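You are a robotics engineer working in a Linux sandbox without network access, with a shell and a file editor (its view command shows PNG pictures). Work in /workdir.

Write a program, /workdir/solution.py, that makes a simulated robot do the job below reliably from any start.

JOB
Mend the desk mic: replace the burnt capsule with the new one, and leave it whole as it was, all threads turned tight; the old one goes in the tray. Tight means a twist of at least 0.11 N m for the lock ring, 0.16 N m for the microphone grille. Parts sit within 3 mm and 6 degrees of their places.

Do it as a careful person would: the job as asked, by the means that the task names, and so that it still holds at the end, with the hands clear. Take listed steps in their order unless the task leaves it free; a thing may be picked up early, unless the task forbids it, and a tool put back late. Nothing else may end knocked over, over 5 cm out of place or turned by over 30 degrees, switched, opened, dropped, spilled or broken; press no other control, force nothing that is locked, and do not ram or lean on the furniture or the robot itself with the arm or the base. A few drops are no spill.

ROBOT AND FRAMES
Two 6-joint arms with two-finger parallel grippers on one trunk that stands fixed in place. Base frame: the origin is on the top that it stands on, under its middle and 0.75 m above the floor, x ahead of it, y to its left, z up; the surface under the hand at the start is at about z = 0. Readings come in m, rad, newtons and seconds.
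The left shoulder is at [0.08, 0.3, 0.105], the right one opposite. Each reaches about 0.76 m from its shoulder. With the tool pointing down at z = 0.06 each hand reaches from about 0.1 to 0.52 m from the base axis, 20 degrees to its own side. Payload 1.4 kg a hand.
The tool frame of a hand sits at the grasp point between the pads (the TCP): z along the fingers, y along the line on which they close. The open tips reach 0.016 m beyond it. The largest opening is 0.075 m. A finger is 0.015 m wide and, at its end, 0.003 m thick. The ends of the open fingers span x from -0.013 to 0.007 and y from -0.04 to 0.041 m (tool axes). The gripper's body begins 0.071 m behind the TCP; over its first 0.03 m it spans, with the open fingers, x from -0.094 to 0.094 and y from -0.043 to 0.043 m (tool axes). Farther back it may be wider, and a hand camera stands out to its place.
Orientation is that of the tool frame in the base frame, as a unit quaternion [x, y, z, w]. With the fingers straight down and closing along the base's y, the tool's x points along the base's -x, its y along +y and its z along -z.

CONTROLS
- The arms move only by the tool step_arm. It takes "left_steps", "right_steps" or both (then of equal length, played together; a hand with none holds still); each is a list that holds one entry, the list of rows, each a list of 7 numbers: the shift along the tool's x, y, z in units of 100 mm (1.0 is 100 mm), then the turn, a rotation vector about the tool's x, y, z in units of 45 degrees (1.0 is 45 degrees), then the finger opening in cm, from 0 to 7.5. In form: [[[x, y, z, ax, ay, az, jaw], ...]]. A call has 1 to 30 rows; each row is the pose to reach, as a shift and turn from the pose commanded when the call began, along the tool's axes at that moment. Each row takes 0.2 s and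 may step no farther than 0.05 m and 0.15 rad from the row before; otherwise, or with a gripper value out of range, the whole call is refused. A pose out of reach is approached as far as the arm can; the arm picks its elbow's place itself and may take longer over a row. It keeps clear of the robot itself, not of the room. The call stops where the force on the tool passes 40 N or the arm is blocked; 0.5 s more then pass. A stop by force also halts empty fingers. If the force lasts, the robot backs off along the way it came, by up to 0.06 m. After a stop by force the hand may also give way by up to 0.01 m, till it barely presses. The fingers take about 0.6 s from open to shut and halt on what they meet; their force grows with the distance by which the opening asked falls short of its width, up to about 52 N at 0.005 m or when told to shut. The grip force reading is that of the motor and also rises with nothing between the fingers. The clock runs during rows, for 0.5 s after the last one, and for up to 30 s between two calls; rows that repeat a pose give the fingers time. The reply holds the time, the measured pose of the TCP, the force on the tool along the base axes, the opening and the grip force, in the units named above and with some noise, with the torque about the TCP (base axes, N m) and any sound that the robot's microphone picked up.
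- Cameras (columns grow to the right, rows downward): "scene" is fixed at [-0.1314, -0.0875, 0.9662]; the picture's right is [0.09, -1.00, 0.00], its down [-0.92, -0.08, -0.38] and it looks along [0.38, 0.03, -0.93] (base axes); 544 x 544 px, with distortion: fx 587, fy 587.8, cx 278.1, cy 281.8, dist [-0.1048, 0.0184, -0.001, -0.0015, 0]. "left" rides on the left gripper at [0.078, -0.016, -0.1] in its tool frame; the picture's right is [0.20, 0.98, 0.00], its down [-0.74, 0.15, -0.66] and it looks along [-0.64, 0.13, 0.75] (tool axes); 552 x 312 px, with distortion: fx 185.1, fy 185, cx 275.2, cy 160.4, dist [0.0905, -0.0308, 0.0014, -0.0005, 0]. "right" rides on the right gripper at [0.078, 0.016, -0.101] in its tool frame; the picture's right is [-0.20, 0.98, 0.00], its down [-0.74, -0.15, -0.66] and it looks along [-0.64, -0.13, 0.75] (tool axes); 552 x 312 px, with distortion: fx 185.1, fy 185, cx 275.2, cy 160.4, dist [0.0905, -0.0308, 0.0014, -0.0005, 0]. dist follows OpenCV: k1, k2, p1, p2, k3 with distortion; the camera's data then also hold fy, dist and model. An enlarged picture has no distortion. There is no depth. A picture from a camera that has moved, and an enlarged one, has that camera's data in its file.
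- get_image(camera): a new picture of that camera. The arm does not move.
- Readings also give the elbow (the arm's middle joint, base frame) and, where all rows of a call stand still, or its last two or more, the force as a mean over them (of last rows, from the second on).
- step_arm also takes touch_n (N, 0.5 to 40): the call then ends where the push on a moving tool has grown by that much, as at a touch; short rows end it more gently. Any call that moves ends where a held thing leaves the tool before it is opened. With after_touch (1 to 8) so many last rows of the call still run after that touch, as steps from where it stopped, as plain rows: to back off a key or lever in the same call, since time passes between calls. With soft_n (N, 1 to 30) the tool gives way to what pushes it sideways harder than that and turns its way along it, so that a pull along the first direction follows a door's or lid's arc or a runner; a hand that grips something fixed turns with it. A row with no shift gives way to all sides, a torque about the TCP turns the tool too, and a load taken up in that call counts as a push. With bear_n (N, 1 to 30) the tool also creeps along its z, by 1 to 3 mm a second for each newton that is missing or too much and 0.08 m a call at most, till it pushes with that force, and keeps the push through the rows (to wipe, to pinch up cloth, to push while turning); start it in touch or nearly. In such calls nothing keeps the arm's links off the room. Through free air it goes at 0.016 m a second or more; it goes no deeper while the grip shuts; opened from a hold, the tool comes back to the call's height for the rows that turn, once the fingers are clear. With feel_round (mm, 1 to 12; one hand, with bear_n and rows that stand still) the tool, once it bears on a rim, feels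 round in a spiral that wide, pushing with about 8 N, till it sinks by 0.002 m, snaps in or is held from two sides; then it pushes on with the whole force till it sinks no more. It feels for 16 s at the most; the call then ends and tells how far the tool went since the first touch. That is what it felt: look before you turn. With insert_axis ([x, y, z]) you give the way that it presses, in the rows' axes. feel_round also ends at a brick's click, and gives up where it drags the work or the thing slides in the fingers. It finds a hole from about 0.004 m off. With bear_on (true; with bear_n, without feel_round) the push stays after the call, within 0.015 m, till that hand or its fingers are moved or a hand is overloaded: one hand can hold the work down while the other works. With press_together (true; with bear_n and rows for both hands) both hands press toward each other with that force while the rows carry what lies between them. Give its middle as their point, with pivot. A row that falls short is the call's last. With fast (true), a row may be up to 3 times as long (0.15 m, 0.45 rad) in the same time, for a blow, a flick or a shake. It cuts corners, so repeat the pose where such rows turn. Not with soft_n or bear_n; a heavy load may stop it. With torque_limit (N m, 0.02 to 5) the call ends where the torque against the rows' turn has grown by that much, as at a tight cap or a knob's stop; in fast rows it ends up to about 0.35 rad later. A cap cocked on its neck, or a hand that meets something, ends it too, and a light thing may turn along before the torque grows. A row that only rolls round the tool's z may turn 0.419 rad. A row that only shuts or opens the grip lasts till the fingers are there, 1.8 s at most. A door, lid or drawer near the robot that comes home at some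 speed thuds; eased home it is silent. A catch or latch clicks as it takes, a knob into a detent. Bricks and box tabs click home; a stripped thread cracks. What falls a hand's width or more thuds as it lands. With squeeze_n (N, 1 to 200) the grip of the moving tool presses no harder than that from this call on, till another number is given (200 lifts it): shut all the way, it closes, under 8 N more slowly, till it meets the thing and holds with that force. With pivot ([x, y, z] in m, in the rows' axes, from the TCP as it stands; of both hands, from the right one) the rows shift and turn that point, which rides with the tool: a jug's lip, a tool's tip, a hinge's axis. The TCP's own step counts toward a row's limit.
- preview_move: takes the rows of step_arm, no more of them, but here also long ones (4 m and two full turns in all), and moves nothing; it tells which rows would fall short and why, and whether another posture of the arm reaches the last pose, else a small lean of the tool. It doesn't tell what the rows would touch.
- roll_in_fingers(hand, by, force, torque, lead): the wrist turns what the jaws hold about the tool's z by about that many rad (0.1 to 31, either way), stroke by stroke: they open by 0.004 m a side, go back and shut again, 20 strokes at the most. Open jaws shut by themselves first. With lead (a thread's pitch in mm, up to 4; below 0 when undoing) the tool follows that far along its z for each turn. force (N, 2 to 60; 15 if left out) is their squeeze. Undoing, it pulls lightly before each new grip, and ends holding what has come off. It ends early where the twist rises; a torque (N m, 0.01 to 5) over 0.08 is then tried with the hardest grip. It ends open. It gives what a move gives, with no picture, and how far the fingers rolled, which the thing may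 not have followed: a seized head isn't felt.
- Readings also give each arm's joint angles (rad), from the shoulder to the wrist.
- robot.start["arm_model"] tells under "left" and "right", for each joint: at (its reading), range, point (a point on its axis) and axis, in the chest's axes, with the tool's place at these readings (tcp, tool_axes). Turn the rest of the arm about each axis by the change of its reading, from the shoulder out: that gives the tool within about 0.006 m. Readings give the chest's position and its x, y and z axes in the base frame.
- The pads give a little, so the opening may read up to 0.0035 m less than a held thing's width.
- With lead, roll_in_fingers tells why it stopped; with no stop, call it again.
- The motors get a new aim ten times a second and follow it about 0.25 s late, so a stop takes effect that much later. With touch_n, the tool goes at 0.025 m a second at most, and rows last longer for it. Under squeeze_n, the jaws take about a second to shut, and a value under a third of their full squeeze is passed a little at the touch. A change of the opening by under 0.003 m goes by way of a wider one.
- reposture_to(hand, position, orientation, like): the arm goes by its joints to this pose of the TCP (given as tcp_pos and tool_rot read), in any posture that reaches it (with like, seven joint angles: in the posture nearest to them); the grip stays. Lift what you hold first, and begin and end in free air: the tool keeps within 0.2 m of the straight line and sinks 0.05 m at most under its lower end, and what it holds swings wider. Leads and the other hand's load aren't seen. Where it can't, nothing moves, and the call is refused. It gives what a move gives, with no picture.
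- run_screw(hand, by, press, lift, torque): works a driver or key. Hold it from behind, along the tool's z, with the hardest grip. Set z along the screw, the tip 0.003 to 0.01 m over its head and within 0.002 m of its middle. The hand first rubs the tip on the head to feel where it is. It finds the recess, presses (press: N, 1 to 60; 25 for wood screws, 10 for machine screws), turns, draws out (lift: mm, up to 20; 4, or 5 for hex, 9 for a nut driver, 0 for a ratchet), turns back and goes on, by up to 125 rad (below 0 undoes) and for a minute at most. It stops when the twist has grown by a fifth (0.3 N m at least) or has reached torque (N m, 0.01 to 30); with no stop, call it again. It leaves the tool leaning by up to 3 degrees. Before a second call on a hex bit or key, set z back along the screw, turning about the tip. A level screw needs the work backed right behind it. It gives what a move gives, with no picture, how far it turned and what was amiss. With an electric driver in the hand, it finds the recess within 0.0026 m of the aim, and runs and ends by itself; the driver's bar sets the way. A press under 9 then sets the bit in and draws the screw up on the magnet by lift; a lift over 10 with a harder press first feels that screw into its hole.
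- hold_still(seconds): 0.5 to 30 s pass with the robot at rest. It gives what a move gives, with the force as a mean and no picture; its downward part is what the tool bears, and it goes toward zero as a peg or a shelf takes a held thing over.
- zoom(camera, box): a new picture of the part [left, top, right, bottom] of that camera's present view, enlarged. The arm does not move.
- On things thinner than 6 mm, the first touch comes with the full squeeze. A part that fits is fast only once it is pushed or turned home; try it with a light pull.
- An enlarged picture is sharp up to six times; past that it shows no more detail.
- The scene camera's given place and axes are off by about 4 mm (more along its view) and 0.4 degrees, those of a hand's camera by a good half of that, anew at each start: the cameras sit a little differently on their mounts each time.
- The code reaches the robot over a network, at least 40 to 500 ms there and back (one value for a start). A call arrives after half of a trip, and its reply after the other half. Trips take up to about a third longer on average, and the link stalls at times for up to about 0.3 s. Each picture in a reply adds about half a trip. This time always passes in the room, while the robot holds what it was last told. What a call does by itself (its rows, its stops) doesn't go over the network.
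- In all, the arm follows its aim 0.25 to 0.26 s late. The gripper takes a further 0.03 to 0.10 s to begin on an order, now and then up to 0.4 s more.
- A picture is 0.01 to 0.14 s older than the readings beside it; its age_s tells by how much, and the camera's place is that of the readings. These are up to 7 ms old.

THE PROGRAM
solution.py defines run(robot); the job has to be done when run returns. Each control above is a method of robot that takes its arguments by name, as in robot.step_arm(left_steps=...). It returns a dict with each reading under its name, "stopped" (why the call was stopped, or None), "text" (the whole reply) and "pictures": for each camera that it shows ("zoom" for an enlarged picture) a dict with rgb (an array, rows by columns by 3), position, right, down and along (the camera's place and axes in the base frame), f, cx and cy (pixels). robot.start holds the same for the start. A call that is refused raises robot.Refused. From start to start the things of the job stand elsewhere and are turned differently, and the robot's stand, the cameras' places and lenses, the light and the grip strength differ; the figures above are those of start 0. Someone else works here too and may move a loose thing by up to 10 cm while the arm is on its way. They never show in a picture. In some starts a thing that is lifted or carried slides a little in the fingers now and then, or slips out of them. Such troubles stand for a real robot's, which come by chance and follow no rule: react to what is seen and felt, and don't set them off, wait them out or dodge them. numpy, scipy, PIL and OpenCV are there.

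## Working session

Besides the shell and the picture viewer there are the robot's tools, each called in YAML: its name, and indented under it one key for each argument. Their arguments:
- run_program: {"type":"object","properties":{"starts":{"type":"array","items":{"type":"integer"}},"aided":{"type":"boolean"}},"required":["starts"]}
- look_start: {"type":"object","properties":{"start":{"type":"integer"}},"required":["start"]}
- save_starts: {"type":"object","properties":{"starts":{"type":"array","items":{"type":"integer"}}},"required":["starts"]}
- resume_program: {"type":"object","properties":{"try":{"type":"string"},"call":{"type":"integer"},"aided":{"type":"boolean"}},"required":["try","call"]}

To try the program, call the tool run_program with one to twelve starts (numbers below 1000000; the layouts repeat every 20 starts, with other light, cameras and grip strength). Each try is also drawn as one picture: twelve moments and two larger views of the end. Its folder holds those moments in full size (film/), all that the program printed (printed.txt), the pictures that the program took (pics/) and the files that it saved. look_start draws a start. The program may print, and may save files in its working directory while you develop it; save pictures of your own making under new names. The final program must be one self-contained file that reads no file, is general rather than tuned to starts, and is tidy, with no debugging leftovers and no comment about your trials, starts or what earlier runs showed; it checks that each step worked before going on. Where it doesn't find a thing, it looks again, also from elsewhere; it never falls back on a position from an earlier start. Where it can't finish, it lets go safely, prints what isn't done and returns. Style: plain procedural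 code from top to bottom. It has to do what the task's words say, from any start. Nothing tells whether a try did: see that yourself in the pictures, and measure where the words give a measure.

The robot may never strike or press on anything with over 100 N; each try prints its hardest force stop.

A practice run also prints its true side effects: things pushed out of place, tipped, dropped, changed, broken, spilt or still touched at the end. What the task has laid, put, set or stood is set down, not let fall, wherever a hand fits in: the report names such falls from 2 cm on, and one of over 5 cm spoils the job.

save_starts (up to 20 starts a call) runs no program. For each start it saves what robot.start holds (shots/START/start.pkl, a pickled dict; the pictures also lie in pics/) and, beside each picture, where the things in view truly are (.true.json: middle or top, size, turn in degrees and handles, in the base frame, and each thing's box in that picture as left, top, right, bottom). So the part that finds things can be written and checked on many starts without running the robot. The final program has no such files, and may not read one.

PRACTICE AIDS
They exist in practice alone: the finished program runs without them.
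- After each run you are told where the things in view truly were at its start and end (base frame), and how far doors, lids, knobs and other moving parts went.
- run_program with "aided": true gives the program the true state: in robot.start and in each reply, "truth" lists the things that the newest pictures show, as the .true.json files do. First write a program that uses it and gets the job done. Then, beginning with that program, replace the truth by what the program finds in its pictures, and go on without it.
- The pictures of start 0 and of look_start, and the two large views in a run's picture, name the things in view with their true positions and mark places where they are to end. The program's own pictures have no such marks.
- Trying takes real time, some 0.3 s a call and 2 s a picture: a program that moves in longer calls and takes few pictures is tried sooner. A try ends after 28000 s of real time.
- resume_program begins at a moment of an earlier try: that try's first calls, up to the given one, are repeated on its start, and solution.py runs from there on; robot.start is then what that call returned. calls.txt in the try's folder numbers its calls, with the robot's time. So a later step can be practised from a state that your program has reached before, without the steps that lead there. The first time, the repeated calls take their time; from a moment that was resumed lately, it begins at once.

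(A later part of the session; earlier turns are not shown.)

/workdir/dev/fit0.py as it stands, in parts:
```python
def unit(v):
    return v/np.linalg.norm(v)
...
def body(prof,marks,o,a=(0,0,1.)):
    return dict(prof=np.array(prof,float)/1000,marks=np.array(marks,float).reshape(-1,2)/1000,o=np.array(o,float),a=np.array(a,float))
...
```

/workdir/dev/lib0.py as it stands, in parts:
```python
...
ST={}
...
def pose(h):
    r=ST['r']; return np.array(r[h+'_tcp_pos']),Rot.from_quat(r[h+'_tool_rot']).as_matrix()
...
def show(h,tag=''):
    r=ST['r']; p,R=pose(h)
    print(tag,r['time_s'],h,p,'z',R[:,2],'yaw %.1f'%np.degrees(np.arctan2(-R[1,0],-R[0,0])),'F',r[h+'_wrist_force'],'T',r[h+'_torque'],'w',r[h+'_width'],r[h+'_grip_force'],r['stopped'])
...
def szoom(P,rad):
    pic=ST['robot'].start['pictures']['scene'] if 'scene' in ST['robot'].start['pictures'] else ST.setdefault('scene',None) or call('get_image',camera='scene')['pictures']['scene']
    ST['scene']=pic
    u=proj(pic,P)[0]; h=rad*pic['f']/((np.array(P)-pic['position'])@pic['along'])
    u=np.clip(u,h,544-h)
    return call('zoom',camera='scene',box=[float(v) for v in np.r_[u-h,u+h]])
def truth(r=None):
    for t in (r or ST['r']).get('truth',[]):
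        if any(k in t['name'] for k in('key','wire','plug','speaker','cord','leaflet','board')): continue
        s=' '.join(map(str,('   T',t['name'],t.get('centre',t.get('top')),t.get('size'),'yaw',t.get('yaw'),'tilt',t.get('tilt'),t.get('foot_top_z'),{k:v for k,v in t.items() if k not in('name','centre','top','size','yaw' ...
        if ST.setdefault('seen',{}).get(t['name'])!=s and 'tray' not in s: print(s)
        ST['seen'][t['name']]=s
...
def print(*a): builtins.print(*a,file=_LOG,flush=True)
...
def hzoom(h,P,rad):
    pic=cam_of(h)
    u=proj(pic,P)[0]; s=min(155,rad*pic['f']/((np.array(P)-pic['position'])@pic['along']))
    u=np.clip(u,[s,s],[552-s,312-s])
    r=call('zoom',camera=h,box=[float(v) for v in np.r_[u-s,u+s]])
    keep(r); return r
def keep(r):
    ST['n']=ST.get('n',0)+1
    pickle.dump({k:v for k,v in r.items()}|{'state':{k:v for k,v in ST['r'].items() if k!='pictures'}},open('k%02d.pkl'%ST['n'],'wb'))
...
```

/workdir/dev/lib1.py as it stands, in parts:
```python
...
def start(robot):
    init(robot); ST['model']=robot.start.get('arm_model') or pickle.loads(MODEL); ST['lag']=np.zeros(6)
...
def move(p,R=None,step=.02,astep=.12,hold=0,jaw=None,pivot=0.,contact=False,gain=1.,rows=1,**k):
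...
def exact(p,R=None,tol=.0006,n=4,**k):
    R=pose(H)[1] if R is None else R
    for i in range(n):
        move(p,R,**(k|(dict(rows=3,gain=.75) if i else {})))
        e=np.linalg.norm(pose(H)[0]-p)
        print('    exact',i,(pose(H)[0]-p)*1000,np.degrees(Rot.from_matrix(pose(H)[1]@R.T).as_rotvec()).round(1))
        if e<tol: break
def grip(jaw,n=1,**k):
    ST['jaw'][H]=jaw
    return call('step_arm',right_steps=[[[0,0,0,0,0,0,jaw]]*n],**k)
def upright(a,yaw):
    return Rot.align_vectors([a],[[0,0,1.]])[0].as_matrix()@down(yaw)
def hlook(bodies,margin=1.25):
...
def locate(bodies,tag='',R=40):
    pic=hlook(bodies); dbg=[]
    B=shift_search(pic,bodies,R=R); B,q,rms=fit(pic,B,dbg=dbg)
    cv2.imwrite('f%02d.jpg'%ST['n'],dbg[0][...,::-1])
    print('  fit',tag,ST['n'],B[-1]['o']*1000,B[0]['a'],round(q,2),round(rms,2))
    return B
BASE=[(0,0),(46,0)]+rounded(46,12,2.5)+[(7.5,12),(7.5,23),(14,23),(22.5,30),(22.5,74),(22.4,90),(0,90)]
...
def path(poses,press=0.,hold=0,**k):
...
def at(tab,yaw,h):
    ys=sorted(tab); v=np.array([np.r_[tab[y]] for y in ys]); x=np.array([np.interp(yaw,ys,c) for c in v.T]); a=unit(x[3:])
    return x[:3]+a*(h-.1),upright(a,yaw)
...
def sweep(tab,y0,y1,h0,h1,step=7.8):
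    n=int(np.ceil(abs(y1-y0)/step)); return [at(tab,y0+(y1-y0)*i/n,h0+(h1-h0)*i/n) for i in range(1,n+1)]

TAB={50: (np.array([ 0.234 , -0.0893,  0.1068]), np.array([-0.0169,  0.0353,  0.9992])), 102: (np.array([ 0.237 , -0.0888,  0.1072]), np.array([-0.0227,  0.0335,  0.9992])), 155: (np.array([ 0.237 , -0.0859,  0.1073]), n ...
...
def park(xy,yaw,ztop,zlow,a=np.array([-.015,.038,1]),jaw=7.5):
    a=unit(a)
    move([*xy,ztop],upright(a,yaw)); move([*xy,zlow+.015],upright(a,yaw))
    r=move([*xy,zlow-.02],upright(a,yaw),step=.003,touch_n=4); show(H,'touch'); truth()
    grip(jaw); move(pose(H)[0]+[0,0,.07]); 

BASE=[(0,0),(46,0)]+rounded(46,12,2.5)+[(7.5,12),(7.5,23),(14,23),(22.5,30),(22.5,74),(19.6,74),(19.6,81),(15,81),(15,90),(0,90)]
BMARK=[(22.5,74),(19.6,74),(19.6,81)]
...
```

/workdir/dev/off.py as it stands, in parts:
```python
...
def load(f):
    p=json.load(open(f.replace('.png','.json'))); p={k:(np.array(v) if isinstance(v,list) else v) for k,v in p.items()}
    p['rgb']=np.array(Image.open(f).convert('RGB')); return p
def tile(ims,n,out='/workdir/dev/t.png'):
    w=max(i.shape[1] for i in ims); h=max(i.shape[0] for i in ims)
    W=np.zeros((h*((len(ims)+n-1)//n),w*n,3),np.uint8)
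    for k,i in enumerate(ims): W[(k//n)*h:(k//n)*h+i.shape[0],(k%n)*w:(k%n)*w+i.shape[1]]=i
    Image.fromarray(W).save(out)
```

```bash
cd /workdir; cat dev/e10.py; cat dev/off.py; cat runs/013_start10/log.txt | tail -40; tail -5 runs/013_start10/calls.txt
```

```text
def run(robot):
    start(robot); ST['off']=np.array([0,-.0024,0]); tab=TAB
    m=np.array([.231,-.085,0]); a=unit(np.array([-.015,.038,1])); u=np.array([.7,.7,0])
    o=np.array([.2365,-.094,.008])
    B=[body(BASE,BMARK,o,a),body(RING,[],o+a*.083,a),body(LINER,[],o+a*.095,a)]
    move(*at(tab,45,.115)); B=locate(B,R=15)
    exact(B[0]['o']+B[0]['a']*.114,upright(B[0]['a'],45))
    grip(0,squeeze_n=12); show(H,'grip'); hlook(B); keep(szoom(m+[0,0,.11],.04)); truth()
    move(pose(H)[0]+a*.035,step=.005); show(H,'lift'); hlook(B); truth()
    park([.21,.005],0,.15,.025,jaw=5.5)
    move(pose(H)[0]*[1,1,0]+[0,0,.15]); keep(szoom([.21,.005,.02],.04)); truth()
    move(m-u*.03+[0,0,.15],upright(a,45)); B=B[:2]
    hlook(B); keep(szoom(m+[0,0,.10],.04)); truth()
    h=.1005
    move(*at(tab,45,h+.003)); B=locate(B,R=15); print((B[0]['o']+B[0]['a']*.1)*1000)
    path(sweep(tab,45,-55,h,h,step=15),fast=True)
    for k in range(8):
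        exact(*at(tab,-55,h),n=1)
        grip(0,squeeze_n=30); show(H,'grip')
        if k==0: keep(szoom(m+[0,0,.10],.04))
        f=8 if k==0 else 2
        path([at(tab,-55,h)]*2+sweep(tab,-55,155,h,h+.0005,step=15),press=f,fast=True); show(H,'turn'); h+=.0005
        path([at(tab,155,h)]*2,press=[0,-2],hold=2); show(H,'pull')
        hlook(B); truth()
        if k>1 and ST['r']['right_wrist_force'][2]>-2.2 and pose(H)[0][2]-at(tab,155,h)[0][2]>.002: break
        path([at(tab,155,h)])
        grip(5.2); path(sweep(tab,155,-55,h,h,step=15),fast=True)
import numpy as np, cv2, pickle, json, glob, builtins
from PIL import Image
src=open('/workdir/dev/lib0.py').read().replace("_LOG=open('log.txt','w')","").replace("def print(*a): builtins.print(*a,file=_LOG,flush=True)","")
exec(src); exec(open('/workdir/dev/fit0.py').read())
def load(f):
    p=json.load(open(f.replace('.png','.json'))); p={k:(np.array(v) if isinstance(v,list) else v) for k,v in p.items()}
    p['rgb']=np.array(Image.open(f).convert('RGB')); return p
def tile(ims,n,out='/workdir/dev/t.png'):
    w=max(i.shape[1] for i in ims); h=max(i.shape[0] for i in ims)
    W=np.zeros((h*((len(ims)+n-1)//n),w*n,3),np.uint8)
    for k,i in enumerate(ims): W[(k//n)*h:(k//n)*h+i.shape[0],(k%n)*w:(k%n)*w+i.shape[1]]=i
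    Image.fromarray(W).save(out)
   T foam liner [0.212, 0.003, 0.019] [0.035, 0.035, 0.026] yaw -132.0 tilt 0 [0.006, 0.032] 
   T burnt capsule [0.231, -0.086, 0.101] [0.027, 0.027, 0.034] yaw -87.0 tilt 0 [0.084, 0.118] 
  fit  8 [236.3339 -90.2478  89.7491] [0.0113 0.0454 0.9989] 0.59 0.53
[236.5254 -89.4765 106.7305]
    exact 0 [ 0.5051 -0.5179 -1.4997] [-0.1  0.1 -0.3]
grip 274.2 right [ 0.2321 -0.0856  0.1026] z [ 0.0074 -0.0332 -0.9994] yaw -55.4 F [-1.1, 1.1, -0.3] T [-0.01, 0.01, -0.04] w 0.0352 29.4 None
turn 278.4 right [ 0.2387 -0.089   0.1063] z [ 0.025  -0.0444 -0.9987] yaw 155.1 F [3.0, 1.2, 7.4] T [0.05, 0.07, -0.02] w 0.0352 28.7 None
pull 279.9 right [ 0.2396 -0.0888  0.1071] z [ 0.0312 -0.0438 -0.9986] yaw 155.0 F [1.5, -0.6, -3.5] T [-0.11, -0.01, 0.0] w 0.0352 29.6 None
   T lock ring [0.231, -0.086, 0.096] [0.036, 0.036, 0.012] yaw 123.0 tilt 0 [0.09, 0.102] 
    exact 0 [ 0.0101 -1.0358 -0.8993] [-0.3  0.   0.3]
grip 288.1 right [ 0.2326 -0.0857  0.1037] z [ 0.0164 -0.0378 -0.9992] yaw -54.8 F [-1.0, 0.7, -1.1] T [0.01, -0.03, -0.02] w 0.0352 27.4 None
turn 292.1 right [ 0.2383 -0.0886  0.1076] z [ 0.0252 -0.0426 -0.9988] yaw 154.5 F [2.5, 0.7, 2.0] T [0.15, -0.04, -0.06] w 0.0352 27.2 None
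pull 293.6 right [ 0.2387 -0.0887  0.1079] z [ 0.0331 -0.0443 -0.9985] yaw 154.8 F [1.4, 0.8, -0.3] T [-0.15, 0.05, -0.03] w 0.0352 27.3 None
   T lock ring [0.231, -0.086, 0.096] [0.036, 0.036, 0.012] yaw -28.0 tilt 0 [0.09, 0.102] 
   T burnt capsule [0.23, -0.086, 0.101] [0.027, 0.027, 0.034] yaw -87.0 tilt 0 [0.084, 0.118] 
   T desk mic [0.231, -0.086, 0.051] [0.092, 0.092, 0.09] yaw -86.0 tilt 0 [0.006, 0.096] 
    exact 0 [ 0.9152 -1.4537 -0.999 ] [-0.7  0.1 -0. ]
grip 301.8 right [ 0.2325 -0.0867  0.1037] z [ 0.0127 -0.0404 -0.9991] yaw -55.0 F [-0.5, 0.2, -0.3] T [-0.03, 0.07, 0.02] w 0.0349 29.2 None
turn 305.7 right [ 0.2378 -0.088   0.1079] z [ 0.0251 -0.0426 -0.9988] yaw 154.4 F [0.8, -0.4, 1.9] T [0.35, -0.13, -0.02] w 0.0349 29.1 None
pull 307.2 right [ 0.2383 -0.0881  0.1083] z [ 0.0292 -0.0434 -0.9986] yaw 154.9 F [1.9, -0.1, -1.5] T [0.07, -0.01, 0.0] w 0.0349 28.7 None
   T lock ring [0.23, -0.086, 0.097] [0.036, 0.036, 0.012] yaw -179.0 tilt 0 [0.091, 0.103] 
   T desk mic [0.23, -0.086, 0.051] [0.092, 0.092, 0.09] yaw -86.0 tilt 0 [0.006, 0.096] 
    exact 0 [ 0.6202 -2.3716  1.1014] [-0.7  0.  -0.5]
grip 315.3 right [ 0.2328 -0.0869  0.1063] z [ 0.0179 -0.0433 -0.9989] yaw -55.6 F [-0.4, -0.1, 0.9] T [-0.06, 0.03, 0.03] w 0.0352 27.1 None
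turn 319.4 right [ 0.2368 -0.0876  0.1108] z [ 0.0271 -0.0347 -0.999 ] yaw 155.0 F [2.6, 1.6, 5.1] T [-0.02, 0.03, -0.06] w 0.0352 27.4 None
pull 320.9 right [ 0.2383 -0.0885  0.1107] z [ 0.0281 -0.0391 -0.9988] yaw 154.8 F [-0.5, -0.6, 2.9] T [-0.02, 0.06, 0.01] w 0.0352 27.5 None
   T lock ring [0.23, -0.086, 0.098] [0.036, 0.036, 0.012] yaw 31.0 tilt 0 [0.092, 0.104] 
    exact 0 [-2.8747 -0.8895 -0.3983] [-0.3  0.4  0.3]
grip 329.1 right [ 0.2305 -0.0848  0.105 ] z [ 0.0111 -0.0351 -0.9993] yaw -54.9 F [0.3, 0.0, 0.1] T [0.02, -0.01, 0.02] w 0.0355 28.8 None
turn 333.1 right [ 0.2384 -0.0888  0.1098] z [ 0.0238 -0.0401 -0.9989] yaw 154.8 F [3.4, 1.3, 1.6] T [-0.11, 0.09, -0.09] w 0.0355 28.5 None
pull 334.6 right [ 0.2384 -0.0893  0.1103] z [ 0.0301 -0.0396 -0.9988] yaw 154.7 F [2.3, 0.8, -5.4] T [-0.09, 0.0, 0.05] w 0.0352 28.6 None
   T lock ring [0.23, -0.086, 0.098] [0.036, 0.036, 0.012] yaw -119.0 tilt 0 [0.092, 0.105] 
   T desk mic [0.23, -0.086, 0.051] [0.092, 0.092, 0.09] yaw -86.0 tilt 0 [0.006, 0.097] 
    exact 0 [ 0.0303 -2.5074  1.2021] [-0.3  0.  -0. ]
grip 342.9 right [ 0.2326 -0.0868  0.1074] z [ 0.0154 -0.0396 -0.9991] yaw -55.0 F [-0.3, -1.3, 2.1] T [0.02, -0.03, 0.04] w 0.0352 27.9 None
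turn 346.9 right [ 0.2358 -0.0871  0.1117] z [ 0.0138 -0.0297 -0.9995] yaw 154.7 F [1.1, 0.8, 2.0] T [0.01, -0.02, -0.01] w 0.0352 27.5 None
pull 348.4 right [ 0.2371 -0.0875  0.1128] z [ 0.0225 -0.0276 -0.9994] yaw 154.7 F [0.4, 0.2, 1.2] T [0.0, 0.03, -0.03] w 0.0352 27.4 None
   T lock ring [0.23, -0.086, 0.099] [0.036, 0.036, 0.012] yaw 91.0 tilt 0 [0.093, 0.105] 
   T burnt capsule [0.23, -0.086, 0.101] [0.027, 0.027, 0.034] yaw -86.0 tilt 0 [0.084, 0.118] 
   T desk mic [0.23, -0.086, 0.051] [0.092, 0.092, 0.09] yaw -86.0 tilt 0 [0.006, 0.096] 
213 341.2 s step_arm
214 342.9 s step_arm
215 346.9 s step_arm
216 348.4 s step_arm
217 348.5 s zoom
```

```bash
cd /workdir; cat > dev/e11.py <<'EOF'
CAP=[(0,0),(10.5,0),(10.5,12),(13.5,12),(13.5,14),(10.5,14),(10.5,34),(0,34)]
def run(robot):
    start(robot); ST['off']=np.array([0,-.0024,0]); tab=TAB; ST['jaw'][H]=0
    m=np.array([.231,-.085,0]); a=unit(np.array([-.015,.038,1])); u=np.array([.7,.7,0])
    o=np.array([.2365,-.094,.008])
    B=[body(BASE,BMARK,o,a),body(CAP,[],o+a*.078,a)]
    for h in(.106,.108,.11):
        path([at(tab,155,h)]*2,hold=1); show(H,'lift')
    truth(hlook(B))
    path([at(tab,155,h) for h in np.linspace(.11,.135,6)],hold=1); show(H,'lift'); truth(hlook(B)); keep(szoom(m+[0,0,.11],.04))
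    path(sweep(tab,155,45,.135,.135,step=15),fast=True); truth(hlook(B)); hzoom(H,pose(H)[0],.03)
    park([.21,.07],0,.15,.014,jaw=5.5)
    truth(hzoom(H,[.21,.07,.012],.03))
    move(pose(H)[0]*[1,1,0]+[0,0,.15])
    move(*at(tab,45,.125)); locate(B,R=15); hzoom(H,o+a*.09,.03)
    exact(*at(tab,45,.105))
    grip(0,squeeze_n=20); show(H,'grip'); hzoom(H,o+a*.09,.03)
    for h in np.arange(.107,.13,.003):
        path([at(tab,45,h)]*2,hold=1); show(H,'lift')
    truth(hzoom(H,o+a*.1,.035)); keep(szoom(m+[0,0,.11],.04))
    move(pose(H)[0]+[0,0,.02]); 
    t=np.array([.231,.177,.01])
    move([.225,.16,.15],upright(a,45)); show(H,'tray'); truth(hzoom(H,t,.08))
    move([.225,.165,.06],upright(a,45)); show(H,'tray'); truth(hzoom(H,t,.08))
    move([.225,.165,.02],upright(a,45),step=.003,touch_n=4); show(H,'touch'); truth(hzoom(H,t,.06))
    grip(4.5); move(pose(H)[0]+[0,0,.04]); truth(hzoom(H,t,.06))
    move([.2,.1,.16]); move(m+[0,0,.16],upright(a,45))
    move(*at(tab,45,.115)); locate(B[:1],R=15); hzoom(H,o+a*.085,.03)
    move(m+[0,0,.16],upright(a,45))
    c=np.array([.264,-.30,.006])
    move(c+[0,0,.15],upright(a,0)); truth(hzoom(H,c+[0,0,.017],.03))
    move(c+[0,0,.05],upright(a,0)); truth(hzoom(H,c+[0,0,.017],.03))
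    C=locate([body(CAP,[],c,a)])
    move(c+[0,0,.05],upright(a,60)); truth(hzoom(H,c+[0,0,.017],.03))
    C=locate([body(CAP,[],c,a)])
    exact(C[0]['o']+a*.027,upright(a,60)); hzoom(H,c+[0,0,.017],.03)
    grip(0,squeeze_n=20); show(H,'grip'); truth(hzoom(H,c+[0,0,.017],.03))
    move(pose(H)[0]*[1,1,0]+[0,0,.15]); hzoom(H,pose(H)[0],.03)
    move(*at(tab,45,.14)); 
    move(*at(tab,45,.125)); truth(hzoom(H,o+a*.1,.035)); locate(B[:1],R=15)
EOF
cat dev/lib0.py dev/fit0.py dev/lib1.py dev/e11.py > solution.py
```

```text
(no output)
```

resume_program:
  try: "013_start10"
  call: 217
  aided: true

```text
start 10: the program ran to its end; ended at 431 s after 75 calls; force stops 0; side effects: mend capsule is still touched; mend burnt was dropped, not set down; picture: runs/014_start10/film.png
truly, at the start (base frame, m): capsule middle [0.264, -0.3, 0.023], turned 45.0 degrees; foam windscreen middle [0.231, -0.085, 0.123], turned -90.0 degrees; microphone grille middle [0.231, -0.085, 0.111], turned -90.0 degrees; scrap tray top [0.231, 0.177, 0.01], turned -90.0 degrees; caps lock key middle [0.403, 0.265, 0.026], slid to -0.0 (shut 0.0, open 0.004); tab key middle [0.421, 0.27, 0.027], slid to -0.0 (shut 0.0, open 0.004); left shift key middle [0.385, 0.258, 0.026], slid to -0.0 (shut 0.0, open 0.004); tilde key middle [0.44, 0.277, 0.028], slid to -0.0 (shut 0.0, open 0.004); left control key middle [0.365, 0.265, 0.025], slid to -0.0 (shut 0.0, open 0.004); q key middle [0.424, 0.246, 0.027], slid to -0.0 (shut 0.0, open 0.004); one key middle [0.442, 0.258, 0.028], slid to -0.0 (shut 0.0, open 0.004); a key middle [0.406, 0.239, 0.026], slid to -0.0 (shut 0.0, open 0.004); system key middle [0.367, 0.241, 0.025], slid to -0.0 (shut 0.0, open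 0.004); escape key middle [0.463, 0.28, 0.029], slid to -0.0 (shut 0.0, open 0.004); red wire middle [0.363, 0.312, 0.012]; small speaker middle [0.383, 0.312, 0.008], turned -104.0 degrees
truly, at the end (base frame, m): capsule middle [0.231, -0.086, 0.125], turned 30.0 degrees; foam liner middle [0.212, 0.003, 0.019], turned -132.0 degrees; foam windscreen middle [0.208, -0.182, 0.033], turned -136.0 degrees; lock ring middle [0.211, 0.069, 0.012], turned -64.0 degrees; microphone grille middle [0.224, -0.4, 0.037], turned -29.0 degrees; burnt capsule middle [0.245, 0.153, 0.023], turned -127.0 degrees; scrap tray top [0.232, 0.18, 0.01], turned -89.0 degrees; desk mic middle [0.23, -0.086, 0.051], turned -86.0 degrees; caps lock key middle [0.403, 0.265, 0.026], slid to -0.0 (shut 0.0, open 0.004); tab key middle [0.421, 0.27, 0.027], slid to -0.0 (shut 0.0, open 0.004); left shift key middle [0.385, 0.258, 0.026], slid to -0.0 (shut 0.0, open 0.004); tilde key middle [0.44, 0.277, 0.028], slid to -0.0 (shut 0.0, open 0.004); left control key middle [0.365, 0.265, 0.025], slid to -0.0 (shut 0.0, open 0.004); q key middle [0.424, 0.246, 0.027], slid to -0.0 (shut 0.0, open 0.004); one key middle [0.442, 0.258, 0.028], slid to -0.0 (shut 0.0, open 0.004); a key middle [0.406, 0.239, 0.026], slid to -0.0 (shut 0.0, open 0.004)
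truly, parts that move: caps lock key slides from 0 (shut) to 4 (open) mm: -0 at the start, -0 to -0 on the way, -0 at the end; tab key slides from 0 (shut) to 4 (open) mm: -0 at the start, -0 to -0 on the way, -0 at the end; left shift key slides from 0 (shut) to 4 (open) mm: -0 at the start, -0 to -0 on the way, -0 at the end; tilde key slides from 0 (shut) to 4 (open) mm: -0 at the start, -0 to -0 on the way, -0 at the end; left control key slides from 0 (shut) to 4 (open) mm: -0 at the start, -0 to -0 on the way, -0 at the end; q key slides from 0 (shut) to 4 (open) mm: -0 at the start, -0 to -0 on the way, -0 at the end; one key slides from 0 (shut) to 4 (open) mm: -0 at the start, -0 to -0 on the way, -0 at the end; a key slides from 0 (shut) to 4 (open) mm: -0 at the start, -0 to -0 on the way, -0 at the end
```

```bash
cd /workdir; cat runs/014_start10/log.txt; ls runs/014_start10/pics | grep png; cat dev/tile.py
```

```text
lift 349.9 right [ 0.237  -0.0871  0.1138] z [ 0.0291 -0.0351 -0.999 ] yaw 155.2 F [-0.8, -1.8, 0.0] T [0.07, 0.01, -0.01] w 0.0352 27.8 None
lift 351.2 right [ 0.2374 -0.0867  0.1144] z [ 0.0295 -0.0332 -0.999 ] yaw 155.0 F [0.0, -1.3, -1.0] T [0.03, 0.0, 0.0] w 0.0352 27.4 None
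lift 352.4 right [ 0.2376 -0.0861  0.1165] z [ 0.03   -0.0312 -0.9991] yaw 155.1 F [-0.3, -1.0, -0.8] T [0.06, -0.02, -0.01] w 0.0352 27.2 None
lift 355.0 right [ 0.2379 -0.085   0.1408] z [ 0.0328 -0.0277 -0.9991] yaw 155.2 F [0.9, -1.4, -1.2] T [0.06, 0.0, 0.03] w 0.0352 27.9 None
touch 364.4 right [0.2129 0.0686 0.0248] z [ 0.0198 -0.0361 -0.9992] yaw -0.7 F [0.0, -0.5, 1.0] T [0.05, 0.02, 0.01] w 0.0352 28.3 stopped in row 3 (right hand): the force on the tool changed by as much as was asked; the commanded pose now lies on the row's line, as far along as the tool got
   T capsule [0.264, -0.3, 0.023] [0.027, 0.027, 0.034] yaw 45.0 tilt 0 [0.006, 0.04] 
   T foam liner [0.212, 0.003, 0.019] [0.035, 0.035, 0.026] yaw -132.0 tilt 0 [0.006, 0.032] 
   T foam windscreen [0.208, -0.182, 0.033] [0.058, 0.058, 0.053] yaw -136.0 tilt 0 [0.006, 0.059] 
   T lock ring [0.211, 0.069, 0.012] [0.036, 0.036, 0.012] yaw -64.0 tilt 1 [0.006, 0.019] 
   T microphone grille [0.224, -0.4, 0.037] [0.045, 0.045, 0.062] yaw -29.0 tilt 0 [0.006, 0.068] 
   T burnt capsule [0.23, -0.085, 0.101] [0.027, 0.027, 0.034] yaw -87.0 tilt 0 [0.084, 0.118] 
   T lock ring [0.211, 0.069, 0.012] [0.036, 0.036, 0.012] yaw -64.0 tilt 0 [0.006, 0.018] 
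  fit  7 [234.6467 -91.7259  84.7834] [-0.0195  0.0357  0.9992] 0.8 0.5
    exact 0 [-0.502   1.0361  0.8634] [-0.2 -0.1  0.4]
    exact 1 [ 0.498   0.9361 -0.1366] [ 0.2  0.  -0.1]
    exact 2 [-0.502  -0.2639 -0.9366] [-0.3 -0.1  0.2]
    exact 3 [-0.102  -0.5639 -0.7366] [-0.1  0.3 -0.2]
grip 379.0 right [ 0.2353 -0.0881  0.1129] z [ 0.0166 -0.0299 -0.9994] yaw 44.7 F [0.4, 2.0, 0.7] T [0.01, -0.04, -0.01] w 0.0256 19.0 None
lift 380.6 right [ 0.2341 -0.088   0.1132] z [ 0.0183 -0.0335 -0.9993] yaw 45.3 F [0.3, -1.2, 0.1] T [0.01, -0.02, 0.01] w 0.0256 19.2 None
lift 381.9 right [ 0.2347 -0.0892  0.114 ] z [ 0.019  -0.0354 -0.9992] yaw 44.9 F [0.1, 0.5, 0.2] T [0.06, 0.0, 0.03] w 0.0256 19.4 None
lift 383.2 right [ 0.2336 -0.0885  0.1163] z [ 0.0172 -0.0362 -0.9992] yaw 45.2 F [-0.6, -1.3, -1.2] T [0.04, 0.0, 0.0] w 0.0256 18.3 None
lift 384.4 right [ 0.2337 -0.0882  0.1208] z [ 0.0179 -0.038  -0.9991] yaw 45.0 F [0.6, 0.4, 0.5] T [0.03, 0.03, 0.01] w 0.0256 18.7 None
lift 385.7 right [ 0.234  -0.0891  0.1214] z [ 0.0128 -0.0358 -0.9993] yaw 45.4 F [-0.1, -0.3, -1.1] T [0.01, -0.01, -0.02] w 0.0256 18.8 None
lift 387.0 right [ 0.2336 -0.0893  0.1238] z [ 0.0188 -0.0398 -0.999 ] yaw 45.4 F [0.1, -0.3, -2.2] T [0.05, -0.01, 0.0] w 0.0256 18.4 None
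lift 388.4 right [ 0.2338 -0.0899  0.1268] z [ 0.0142 -0.0395 -0.9991] yaw 45.0 F [-0.5, -0.6, -1.4] T [0.01, -0.04, 0.02] w 0.0256 18.8 None
lift 389.6 right [ 0.232  -0.0894  0.1295] z [ 0.0132 -0.0421 -0.999 ] yaw 45.3 F [0.3, -0.9, -0.8] T [0.04, -0.02, -0.01] w 0.0256 18.8 None
   T burnt capsule [0.229, -0.087, 0.118] [0.027, 0.027, 0.034] yaw -80.0 tilt 0 [0.1, 0.135] 
   T desk mic [0.23, -0.086, 0.051] [0.092, 0.092, 0.09] yaw -86.0 tilt 0 [0.006, 0.096] 
tray 394.5 right [0.2232 0.1515 0.1533] z [ 0.1422  0.3091 -0.9403] yaw 44.1 F [0.8, 0.4, 1.0] T [-0.05, 0.0, 0.01] w 0.0256 18.6 None
   T burnt capsule [0.222, 0.155, 0.141] [0.027, 0.027, 0.034] yaw -77.0 tilt 21 [0.118, 0.163] 
tray 395.9 right [0.2261 0.1575 0.1339] z [ 0.137   0.2626 -0.9551] yaw 44.4 F [-1.0, -3.6, -1.1] T [0.0, -0.01, 0.02] w 0.0256 19.1 None
   T burnt capsule [0.225, 0.16, 0.121] [0.027, 0.027, 0.034] yaw -78.0 tilt 18 [0.099, 0.143] 
touch 398.3 right [0.2272 0.1608 0.1332] z [ 0.135   0.259  -0.9564] yaw 44.1 F [0.5, 0.3, 0.3] T [0.01, 0.02, 0.03] w 0.0256 19.1 stopped in row 5 (right hand): the force on the tool changed by as much as was asked; the commanded pose now lies on the row's line, as far along as the tool got
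   T burnt capsule [0.226, 0.164, 0.12] [0.027, 0.027, 0.034] yaw -78.0 tilt 18 [0.098, 0.142] 
   T burnt capsule [0.245, 0.153, 0.023] [0.027, 0.027, 0.034] yaw -127.0 tilt 97 [0.002, 0.044] 
  fit  16 [236.2776 -94.024    6.8753] [-0.02    0.0356  0.9992] 0.78 0.49
  fit  20 [ 260.9887 -304.1437    6.1852] [-0.0269  0.048   0.9985] 0.66 0.55
  fit  22 [ 265.1034 -304.7171    3.8872] [-0.0054  0.0637  0.998 ] 0.56 0.54
    exact 0 [-2.0987  0.8919 -2.0647] [ 0.1  0.8 -0. ]
    exact 1 [-0.5987 -1.2081 -0.2647] [-0.3  0.1 -0. ]
    exact 2 [0.3013 0.5919 0.4353] [ 0.4 -0.3  0.2]
    exact 3 [-0.9987  0.2919 -0.2647] [-0.3  0.3 -0. ]
grip 424.5 right [ 0.2639 -0.3031  0.0305] z [ 0.0081 -0.0461 -0.9989] yaw 59.9 F [0.1, -0.9, -0.1] T [0.02, -0.03, -0.01] w 0.0256 18.1 None
   T capsule [0.231, -0.086, 0.125] [0.027, 0.027, 0.034] yaw 30.0 tilt 1 [0.108, 0.142] 
  fit  27 [235.6787 -94.3586   7.022 ] [-0.0198  0.0358  0.9992] 0.76 0.5
261_zoom.png
265_right.png
266_zoom.png
269_zoom.png
270_scene.png
271_zoom.png
273_zoom.png
274_zoom.png
280_zoom.png
283_zoom.png
284_zoom.png
291_zoom.png
300_zoom.png
301_zoom.png
304_zoom.png
307_zoom.png
309_zoom.png
312_zoom.png
316_zoom.png
317_zoom.png
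320_zoom.png
322_zoom.png
323_zoom.png
325_zoom.png
327_zoom.png
332_zoom.png
334_zoom.png
336_zoom.png
339_zoom.png
340_zoom.png
import sys
from PIL import Image, ImageDraw
out=sys.argv[1]; n=int(sys.argv[2]); fs=sys.argv[3:]
ims=[Image.open(f).convert('RGB') for f in fs]
w=max(i.width for i in ims); h=max(i.height for i in ims)
W=Image.new('RGB',(w*n,h*((len(ims)+n-1)//n)))
for k,i in enumerate(ims):
    W.paste(i,((k%n)*w,(k//n)*h)); ImageDraw.Draw(W).text(((k%n)*w+3,(k//n)*h+3),fs[k].split('/')[-1],fill=(255,255,0))
W.save(out)
```

```bash
cd /workdir; p=runs/014_start10/pics; python3 dev/tile.py dev/t.png 3 $p/266_zoom.png $p/269_zoom.png $p/274_zoom.png $p/280_zoom.png $p/284_zoom.png $p/291_zoom.png $p/300_zoom.png $p/317_zoom.png $p/322_zoom.png $p/332_zoom.png $p/334_zoom.png $p/339_zoom.png; python3 -c "
from PIL import Image; print(Image.open('dev/t.png').size)"
```

```text
(1656, 1260)
```

View /workdir/dev/t.png

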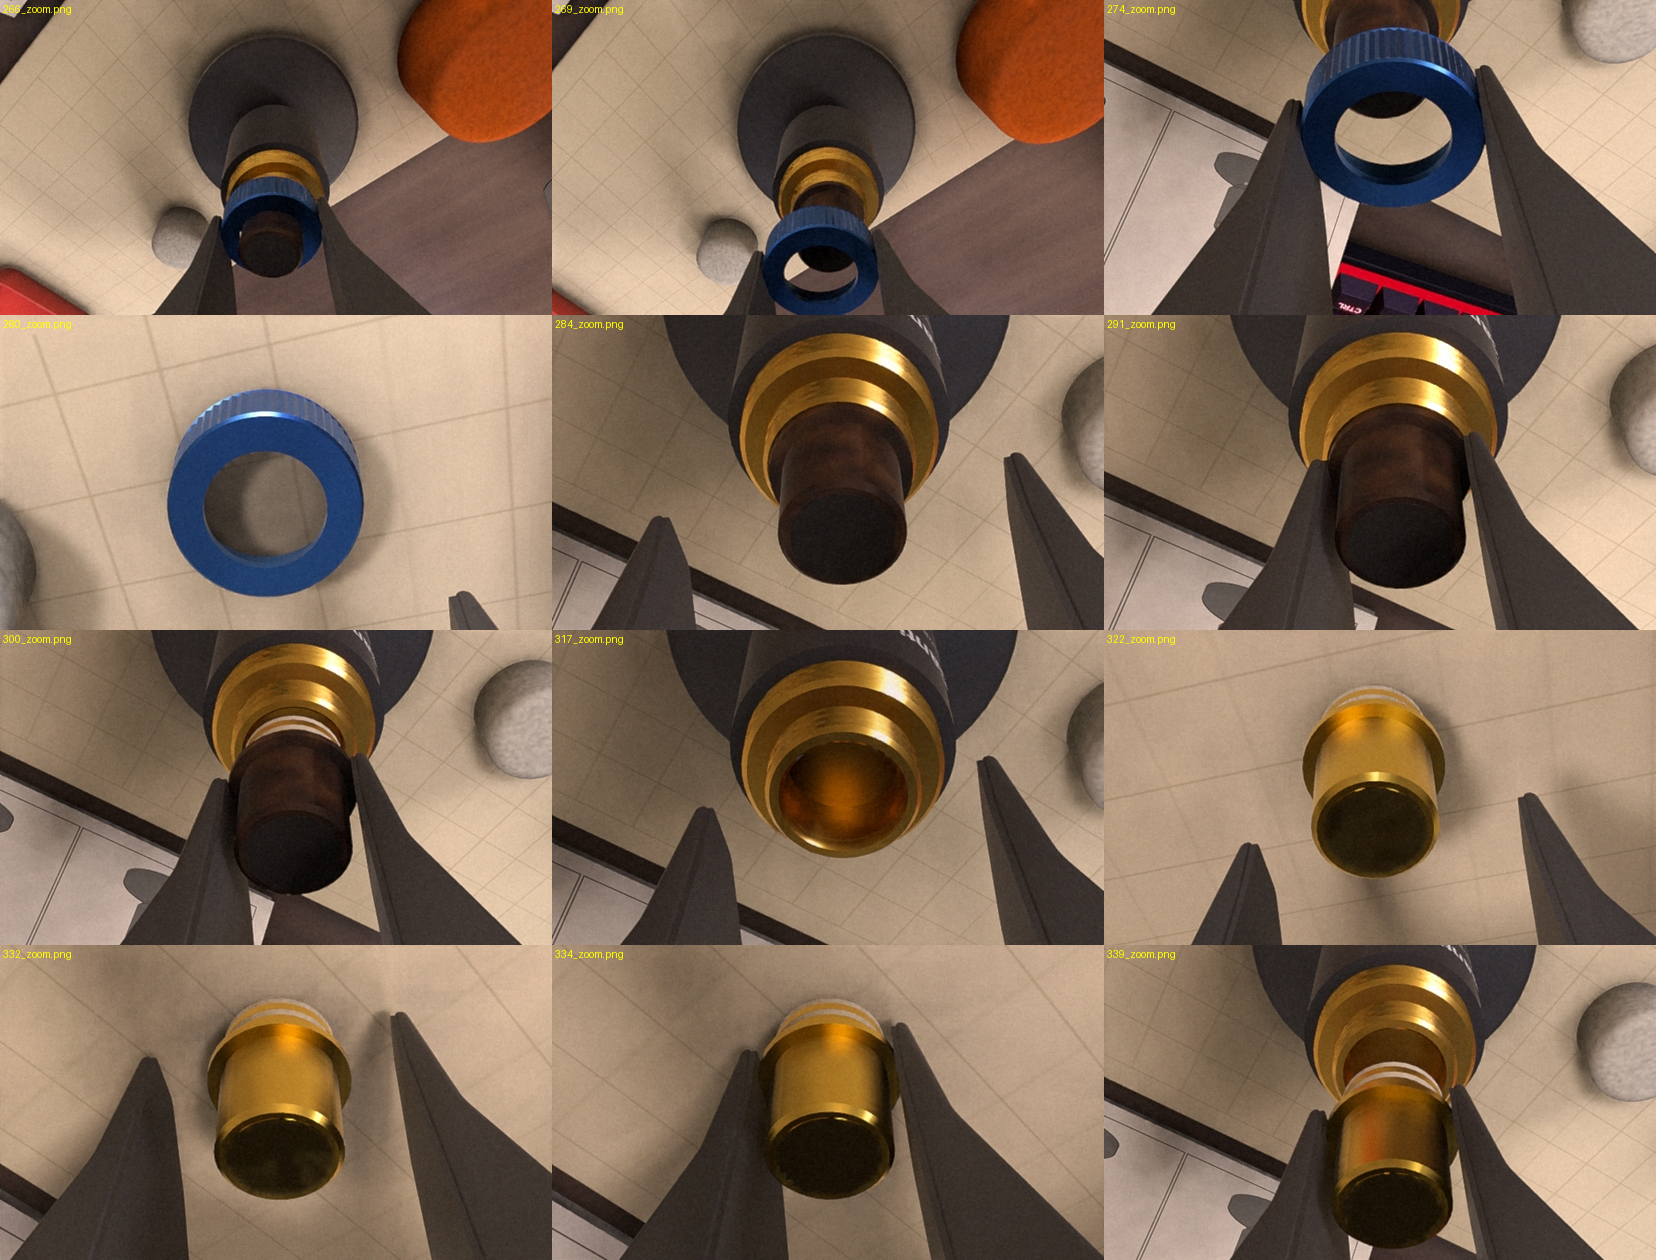

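```bash
cd /workdir; p=runs/014_start10/pics; python3 dev/tile.py dev/t.png 2 $p/265_right.png $p/304_zoom.png $p/307_zoom.png $p/312_zoom.png shots/10/pics/*right.png shots/3/pics/*right.png; ls runs/014_start10 runs/014_start10/film | head -70 | tr '\n' ' '; python3 - <<'EOF'
import pickle
for k in (12,13,14):
    r=pickle.load(open(f'/workdir/runs/014_start10/k{k:02d}.pkl','rb')); print(r['state']['text']); print()
EOF
```

```text
runs/014_start10: calls.txt f07.jpg f16.jpg f20.jpg f22.jpg f27.jpg film film.png k01.pkl k02.pkl k03.pkl k04.pkl k05.pkl k06.pkl k07.pkl k08.pkl k09.pkl k10.pkl k11.pkl k12.pkl k13.pkl k14.pkl k15.pkl k16.pkl k17.pkl k18.pkl k19.pkl k20.pkl k21.pkl k22.pkl k23.pkl k24.pkl k25.pkl k26.pkl k27.pkl log.txt pics printed.txt solution.py  runs/014_start10/film: 00_241s.png 01_255s.png 02_269s.png 03_286s.png 04_302s.png 05_319s.png 06_355s.png 07_355s.png 08_375s.png 09_396s.png 10_417s.png 11_431s.png time_s: 394.5
left_tcp_pos: [0.3967, 0.2948, 0.1211]
left_tool_rot: [-0.003, 1.0, -0.004, -0.007]
left_wrist_force: [0.2, 0.3, 0.1]
left_torque: [0.02, -0.03, 0.0]
left_width: 0.0749
left_grip_force: 0.0
left_joint angles: [0.009, 0.44, 0.0, 1.304, 1.412, 1.562, 0.014]
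left_elbow: [0.192, 0.2989, 0.3441]
right_tcp_pos: [0.2232, 0.1515, 0.1533]
right_tool_rot: [-0.379, 0.909, 0.117, 0.127]
right_wrist_force: [0.8, 0.4, 1.0]
right_torque: [-0.05, 0.0, 0.01]
right_width: 0.0256
right_grip_force: 18.6
right_joint angles: [1.196, 0.77, 0.0, 0.639, 1.384, 1.59, 0.401]
right_elbow: [0.135, -0.11, 0.2952]
right hand out of reach, approached as far as the arm can: row 13 (row 13: the arm would meet the other arm; short by 0.01 m and 0.017 rad)
right joints allow a turn about the tool's z of: [1.571, 0.0]
chest position: [-0.0, -0.0001, 0.1052]
chest axes: [[1.0, 0.0, 0.0], [0.0, 1.0, 0.0], [0.0, 0.0, 1.0]]

time_s: 395.9
left_tcp_pos: [0.3967, 0.2948, 0.1211]
left_tool_rot: [-0.003, 1.0, -0.004, -0.007]
left_wrist_force: [0.4, 0.1, 0.1]
left_torque: [0.01, 0.01, 0.0]
left_width: 0.0749
left_grip_force: 0.0
left_joint angles: [0.009, 0.44, 0.0, 1.304, 1.412, 1.562, 0.014]
left_elbow: [0.192, 0.2989, 0.3441]
right_tcp_pos: [0.2261, 0.1575, 0.1339]
right_tool_rot: [-0.38, 0.913, 0.096, 0.115]
right_wrist_force: [-1.0, -3.6, -1.1]
right_torque: [0.0, -0.01, 0.02]
right_width: 0.0256
right_grip_force: 19.1
right_joint angles: [1.197, 0.888, 0.0, 0.497, 1.457, 1.602, 0.405]
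right_elbow: [0.1421, -0.091, 0.2719]
right hand out of reach, approached as far as the arm can: row 2 (row 2: the arm would meet the other arm; short by 0.038 m and 0.122 rad)
right joints allow a turn about the tool's z of: [1.571, 0.0]
chest position: [-0.0, -0.0001, 0.1052]
chest axes: [[1.0, 0.0, 0.0], [0.0, 1.0, 0.0], [0.0, 0.0, 1.0]]

time_s: 398.3
left_tcp_pos: [0.3967, 0.2948, 0.1211]
left_tool_rot: [-0.003, 1.0, -0.004, -0.007]
left_wrist_force: [1.1, 0.1, -0.8]
left_torque: [0.0, -0.01, -0.01]
left_width: 0.0749
left_grip_force: 0.1
left_joint angles: [0.009, 0.44, 0.0, 1.304, 1.412, 1.562, 0.014]
left_elbow: [0.192, 0.2989, 0.3441]
right_tcp_pos: [0.2272, 0.1608, 0.1332]
right_tool_rot: [-0.377, 0.914, 0.095, 0.113]
right_wrist_force: [0.5, 0.3, 0.3]
right_torque: [0.01, 0.02, 0.03]
right_width: 0.0256
right_grip_force: 19.1
right_joint angles: [1.197, 0.951, 0.0, 0.375, 1.518, 1.602, 0.41]
right_elbow: [0.1459, -0.081, 0.2579]
right joints allow a turn about the tool's z of: [1.571, 0.0]
chest position: [-0.0, -0.0001, 0.1052]
chest axes: [[1.0, 0.0, 0.0], [0.0, 1.0, 0.0], [0.0, 0.0, 1.0]]
stopped in row 5 (right hand): the force on the tool changed by as much as was asked; the commanded pose now lies on the row's line, as far along as the tool got
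```

View /workdir/dev/t.png

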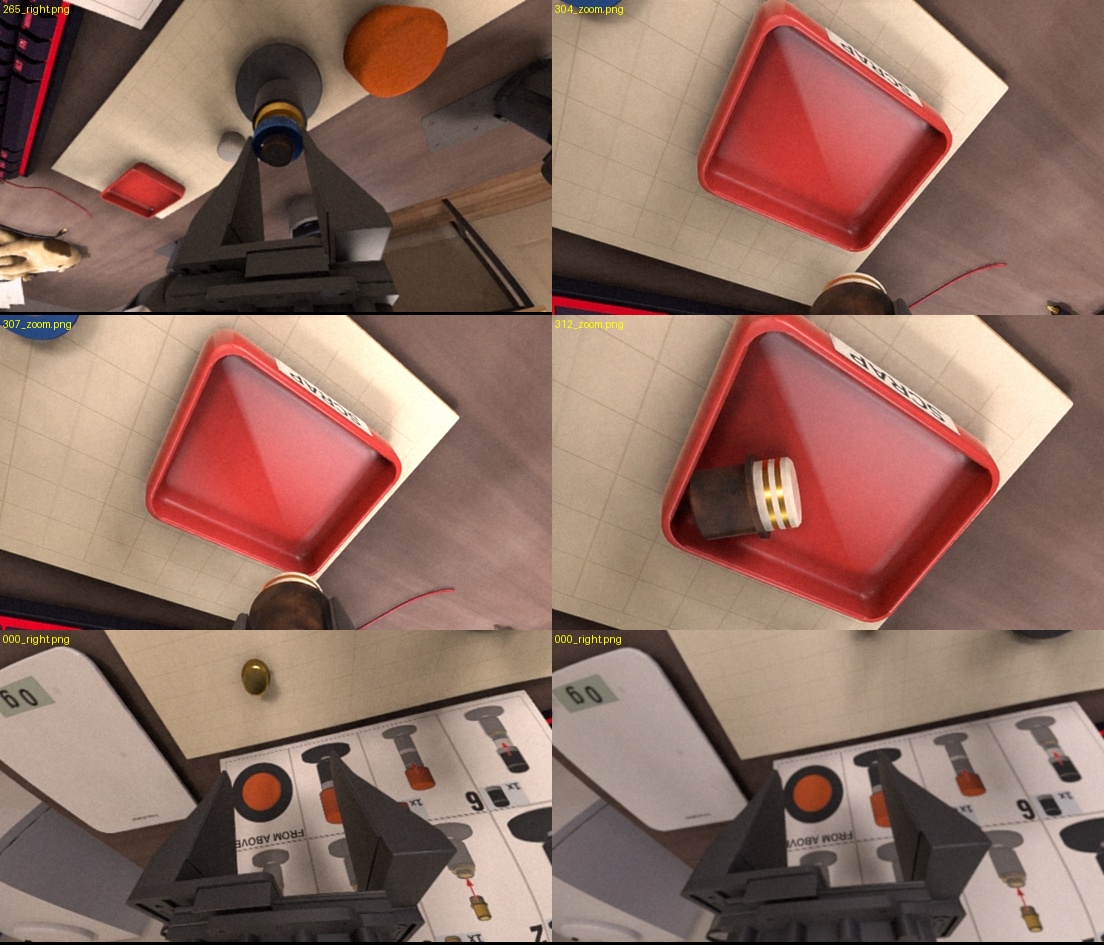

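View /workdir/runs/014_start10/film.png

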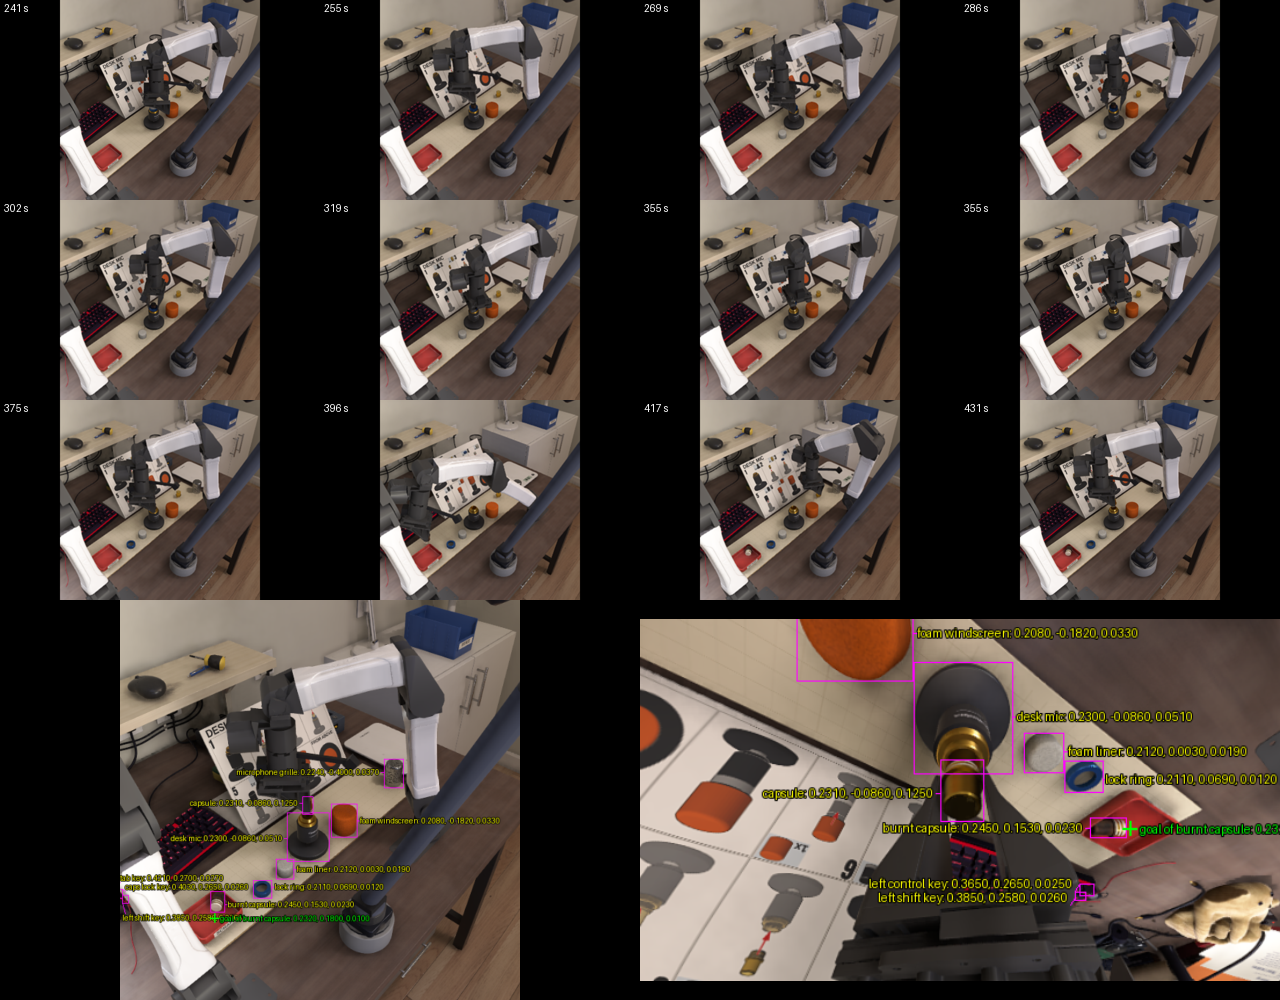

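```bash
cd /workdir; python3 - <<'EOF'
exec(open('dev/off.py').read())
p='runs/014_start10/pics/'
ims=[]
for n,(x,y) in (('317',(150,0)),('284',(150,0)),('332',(140,20)),('274',(150,0))):
    im=load(p+n+'_zoom.png')['rgb'][y:y+280,x:x+280]
    im=(255*(im/255.)**.7).astype(np.uint8)
    ims.append(cv2.resize(im,None,fx=2.6,fy=2.6,interpolation=cv2.INTER_CUBIC))
tile(ims,2)
EOF
```

```text
(no output)
```

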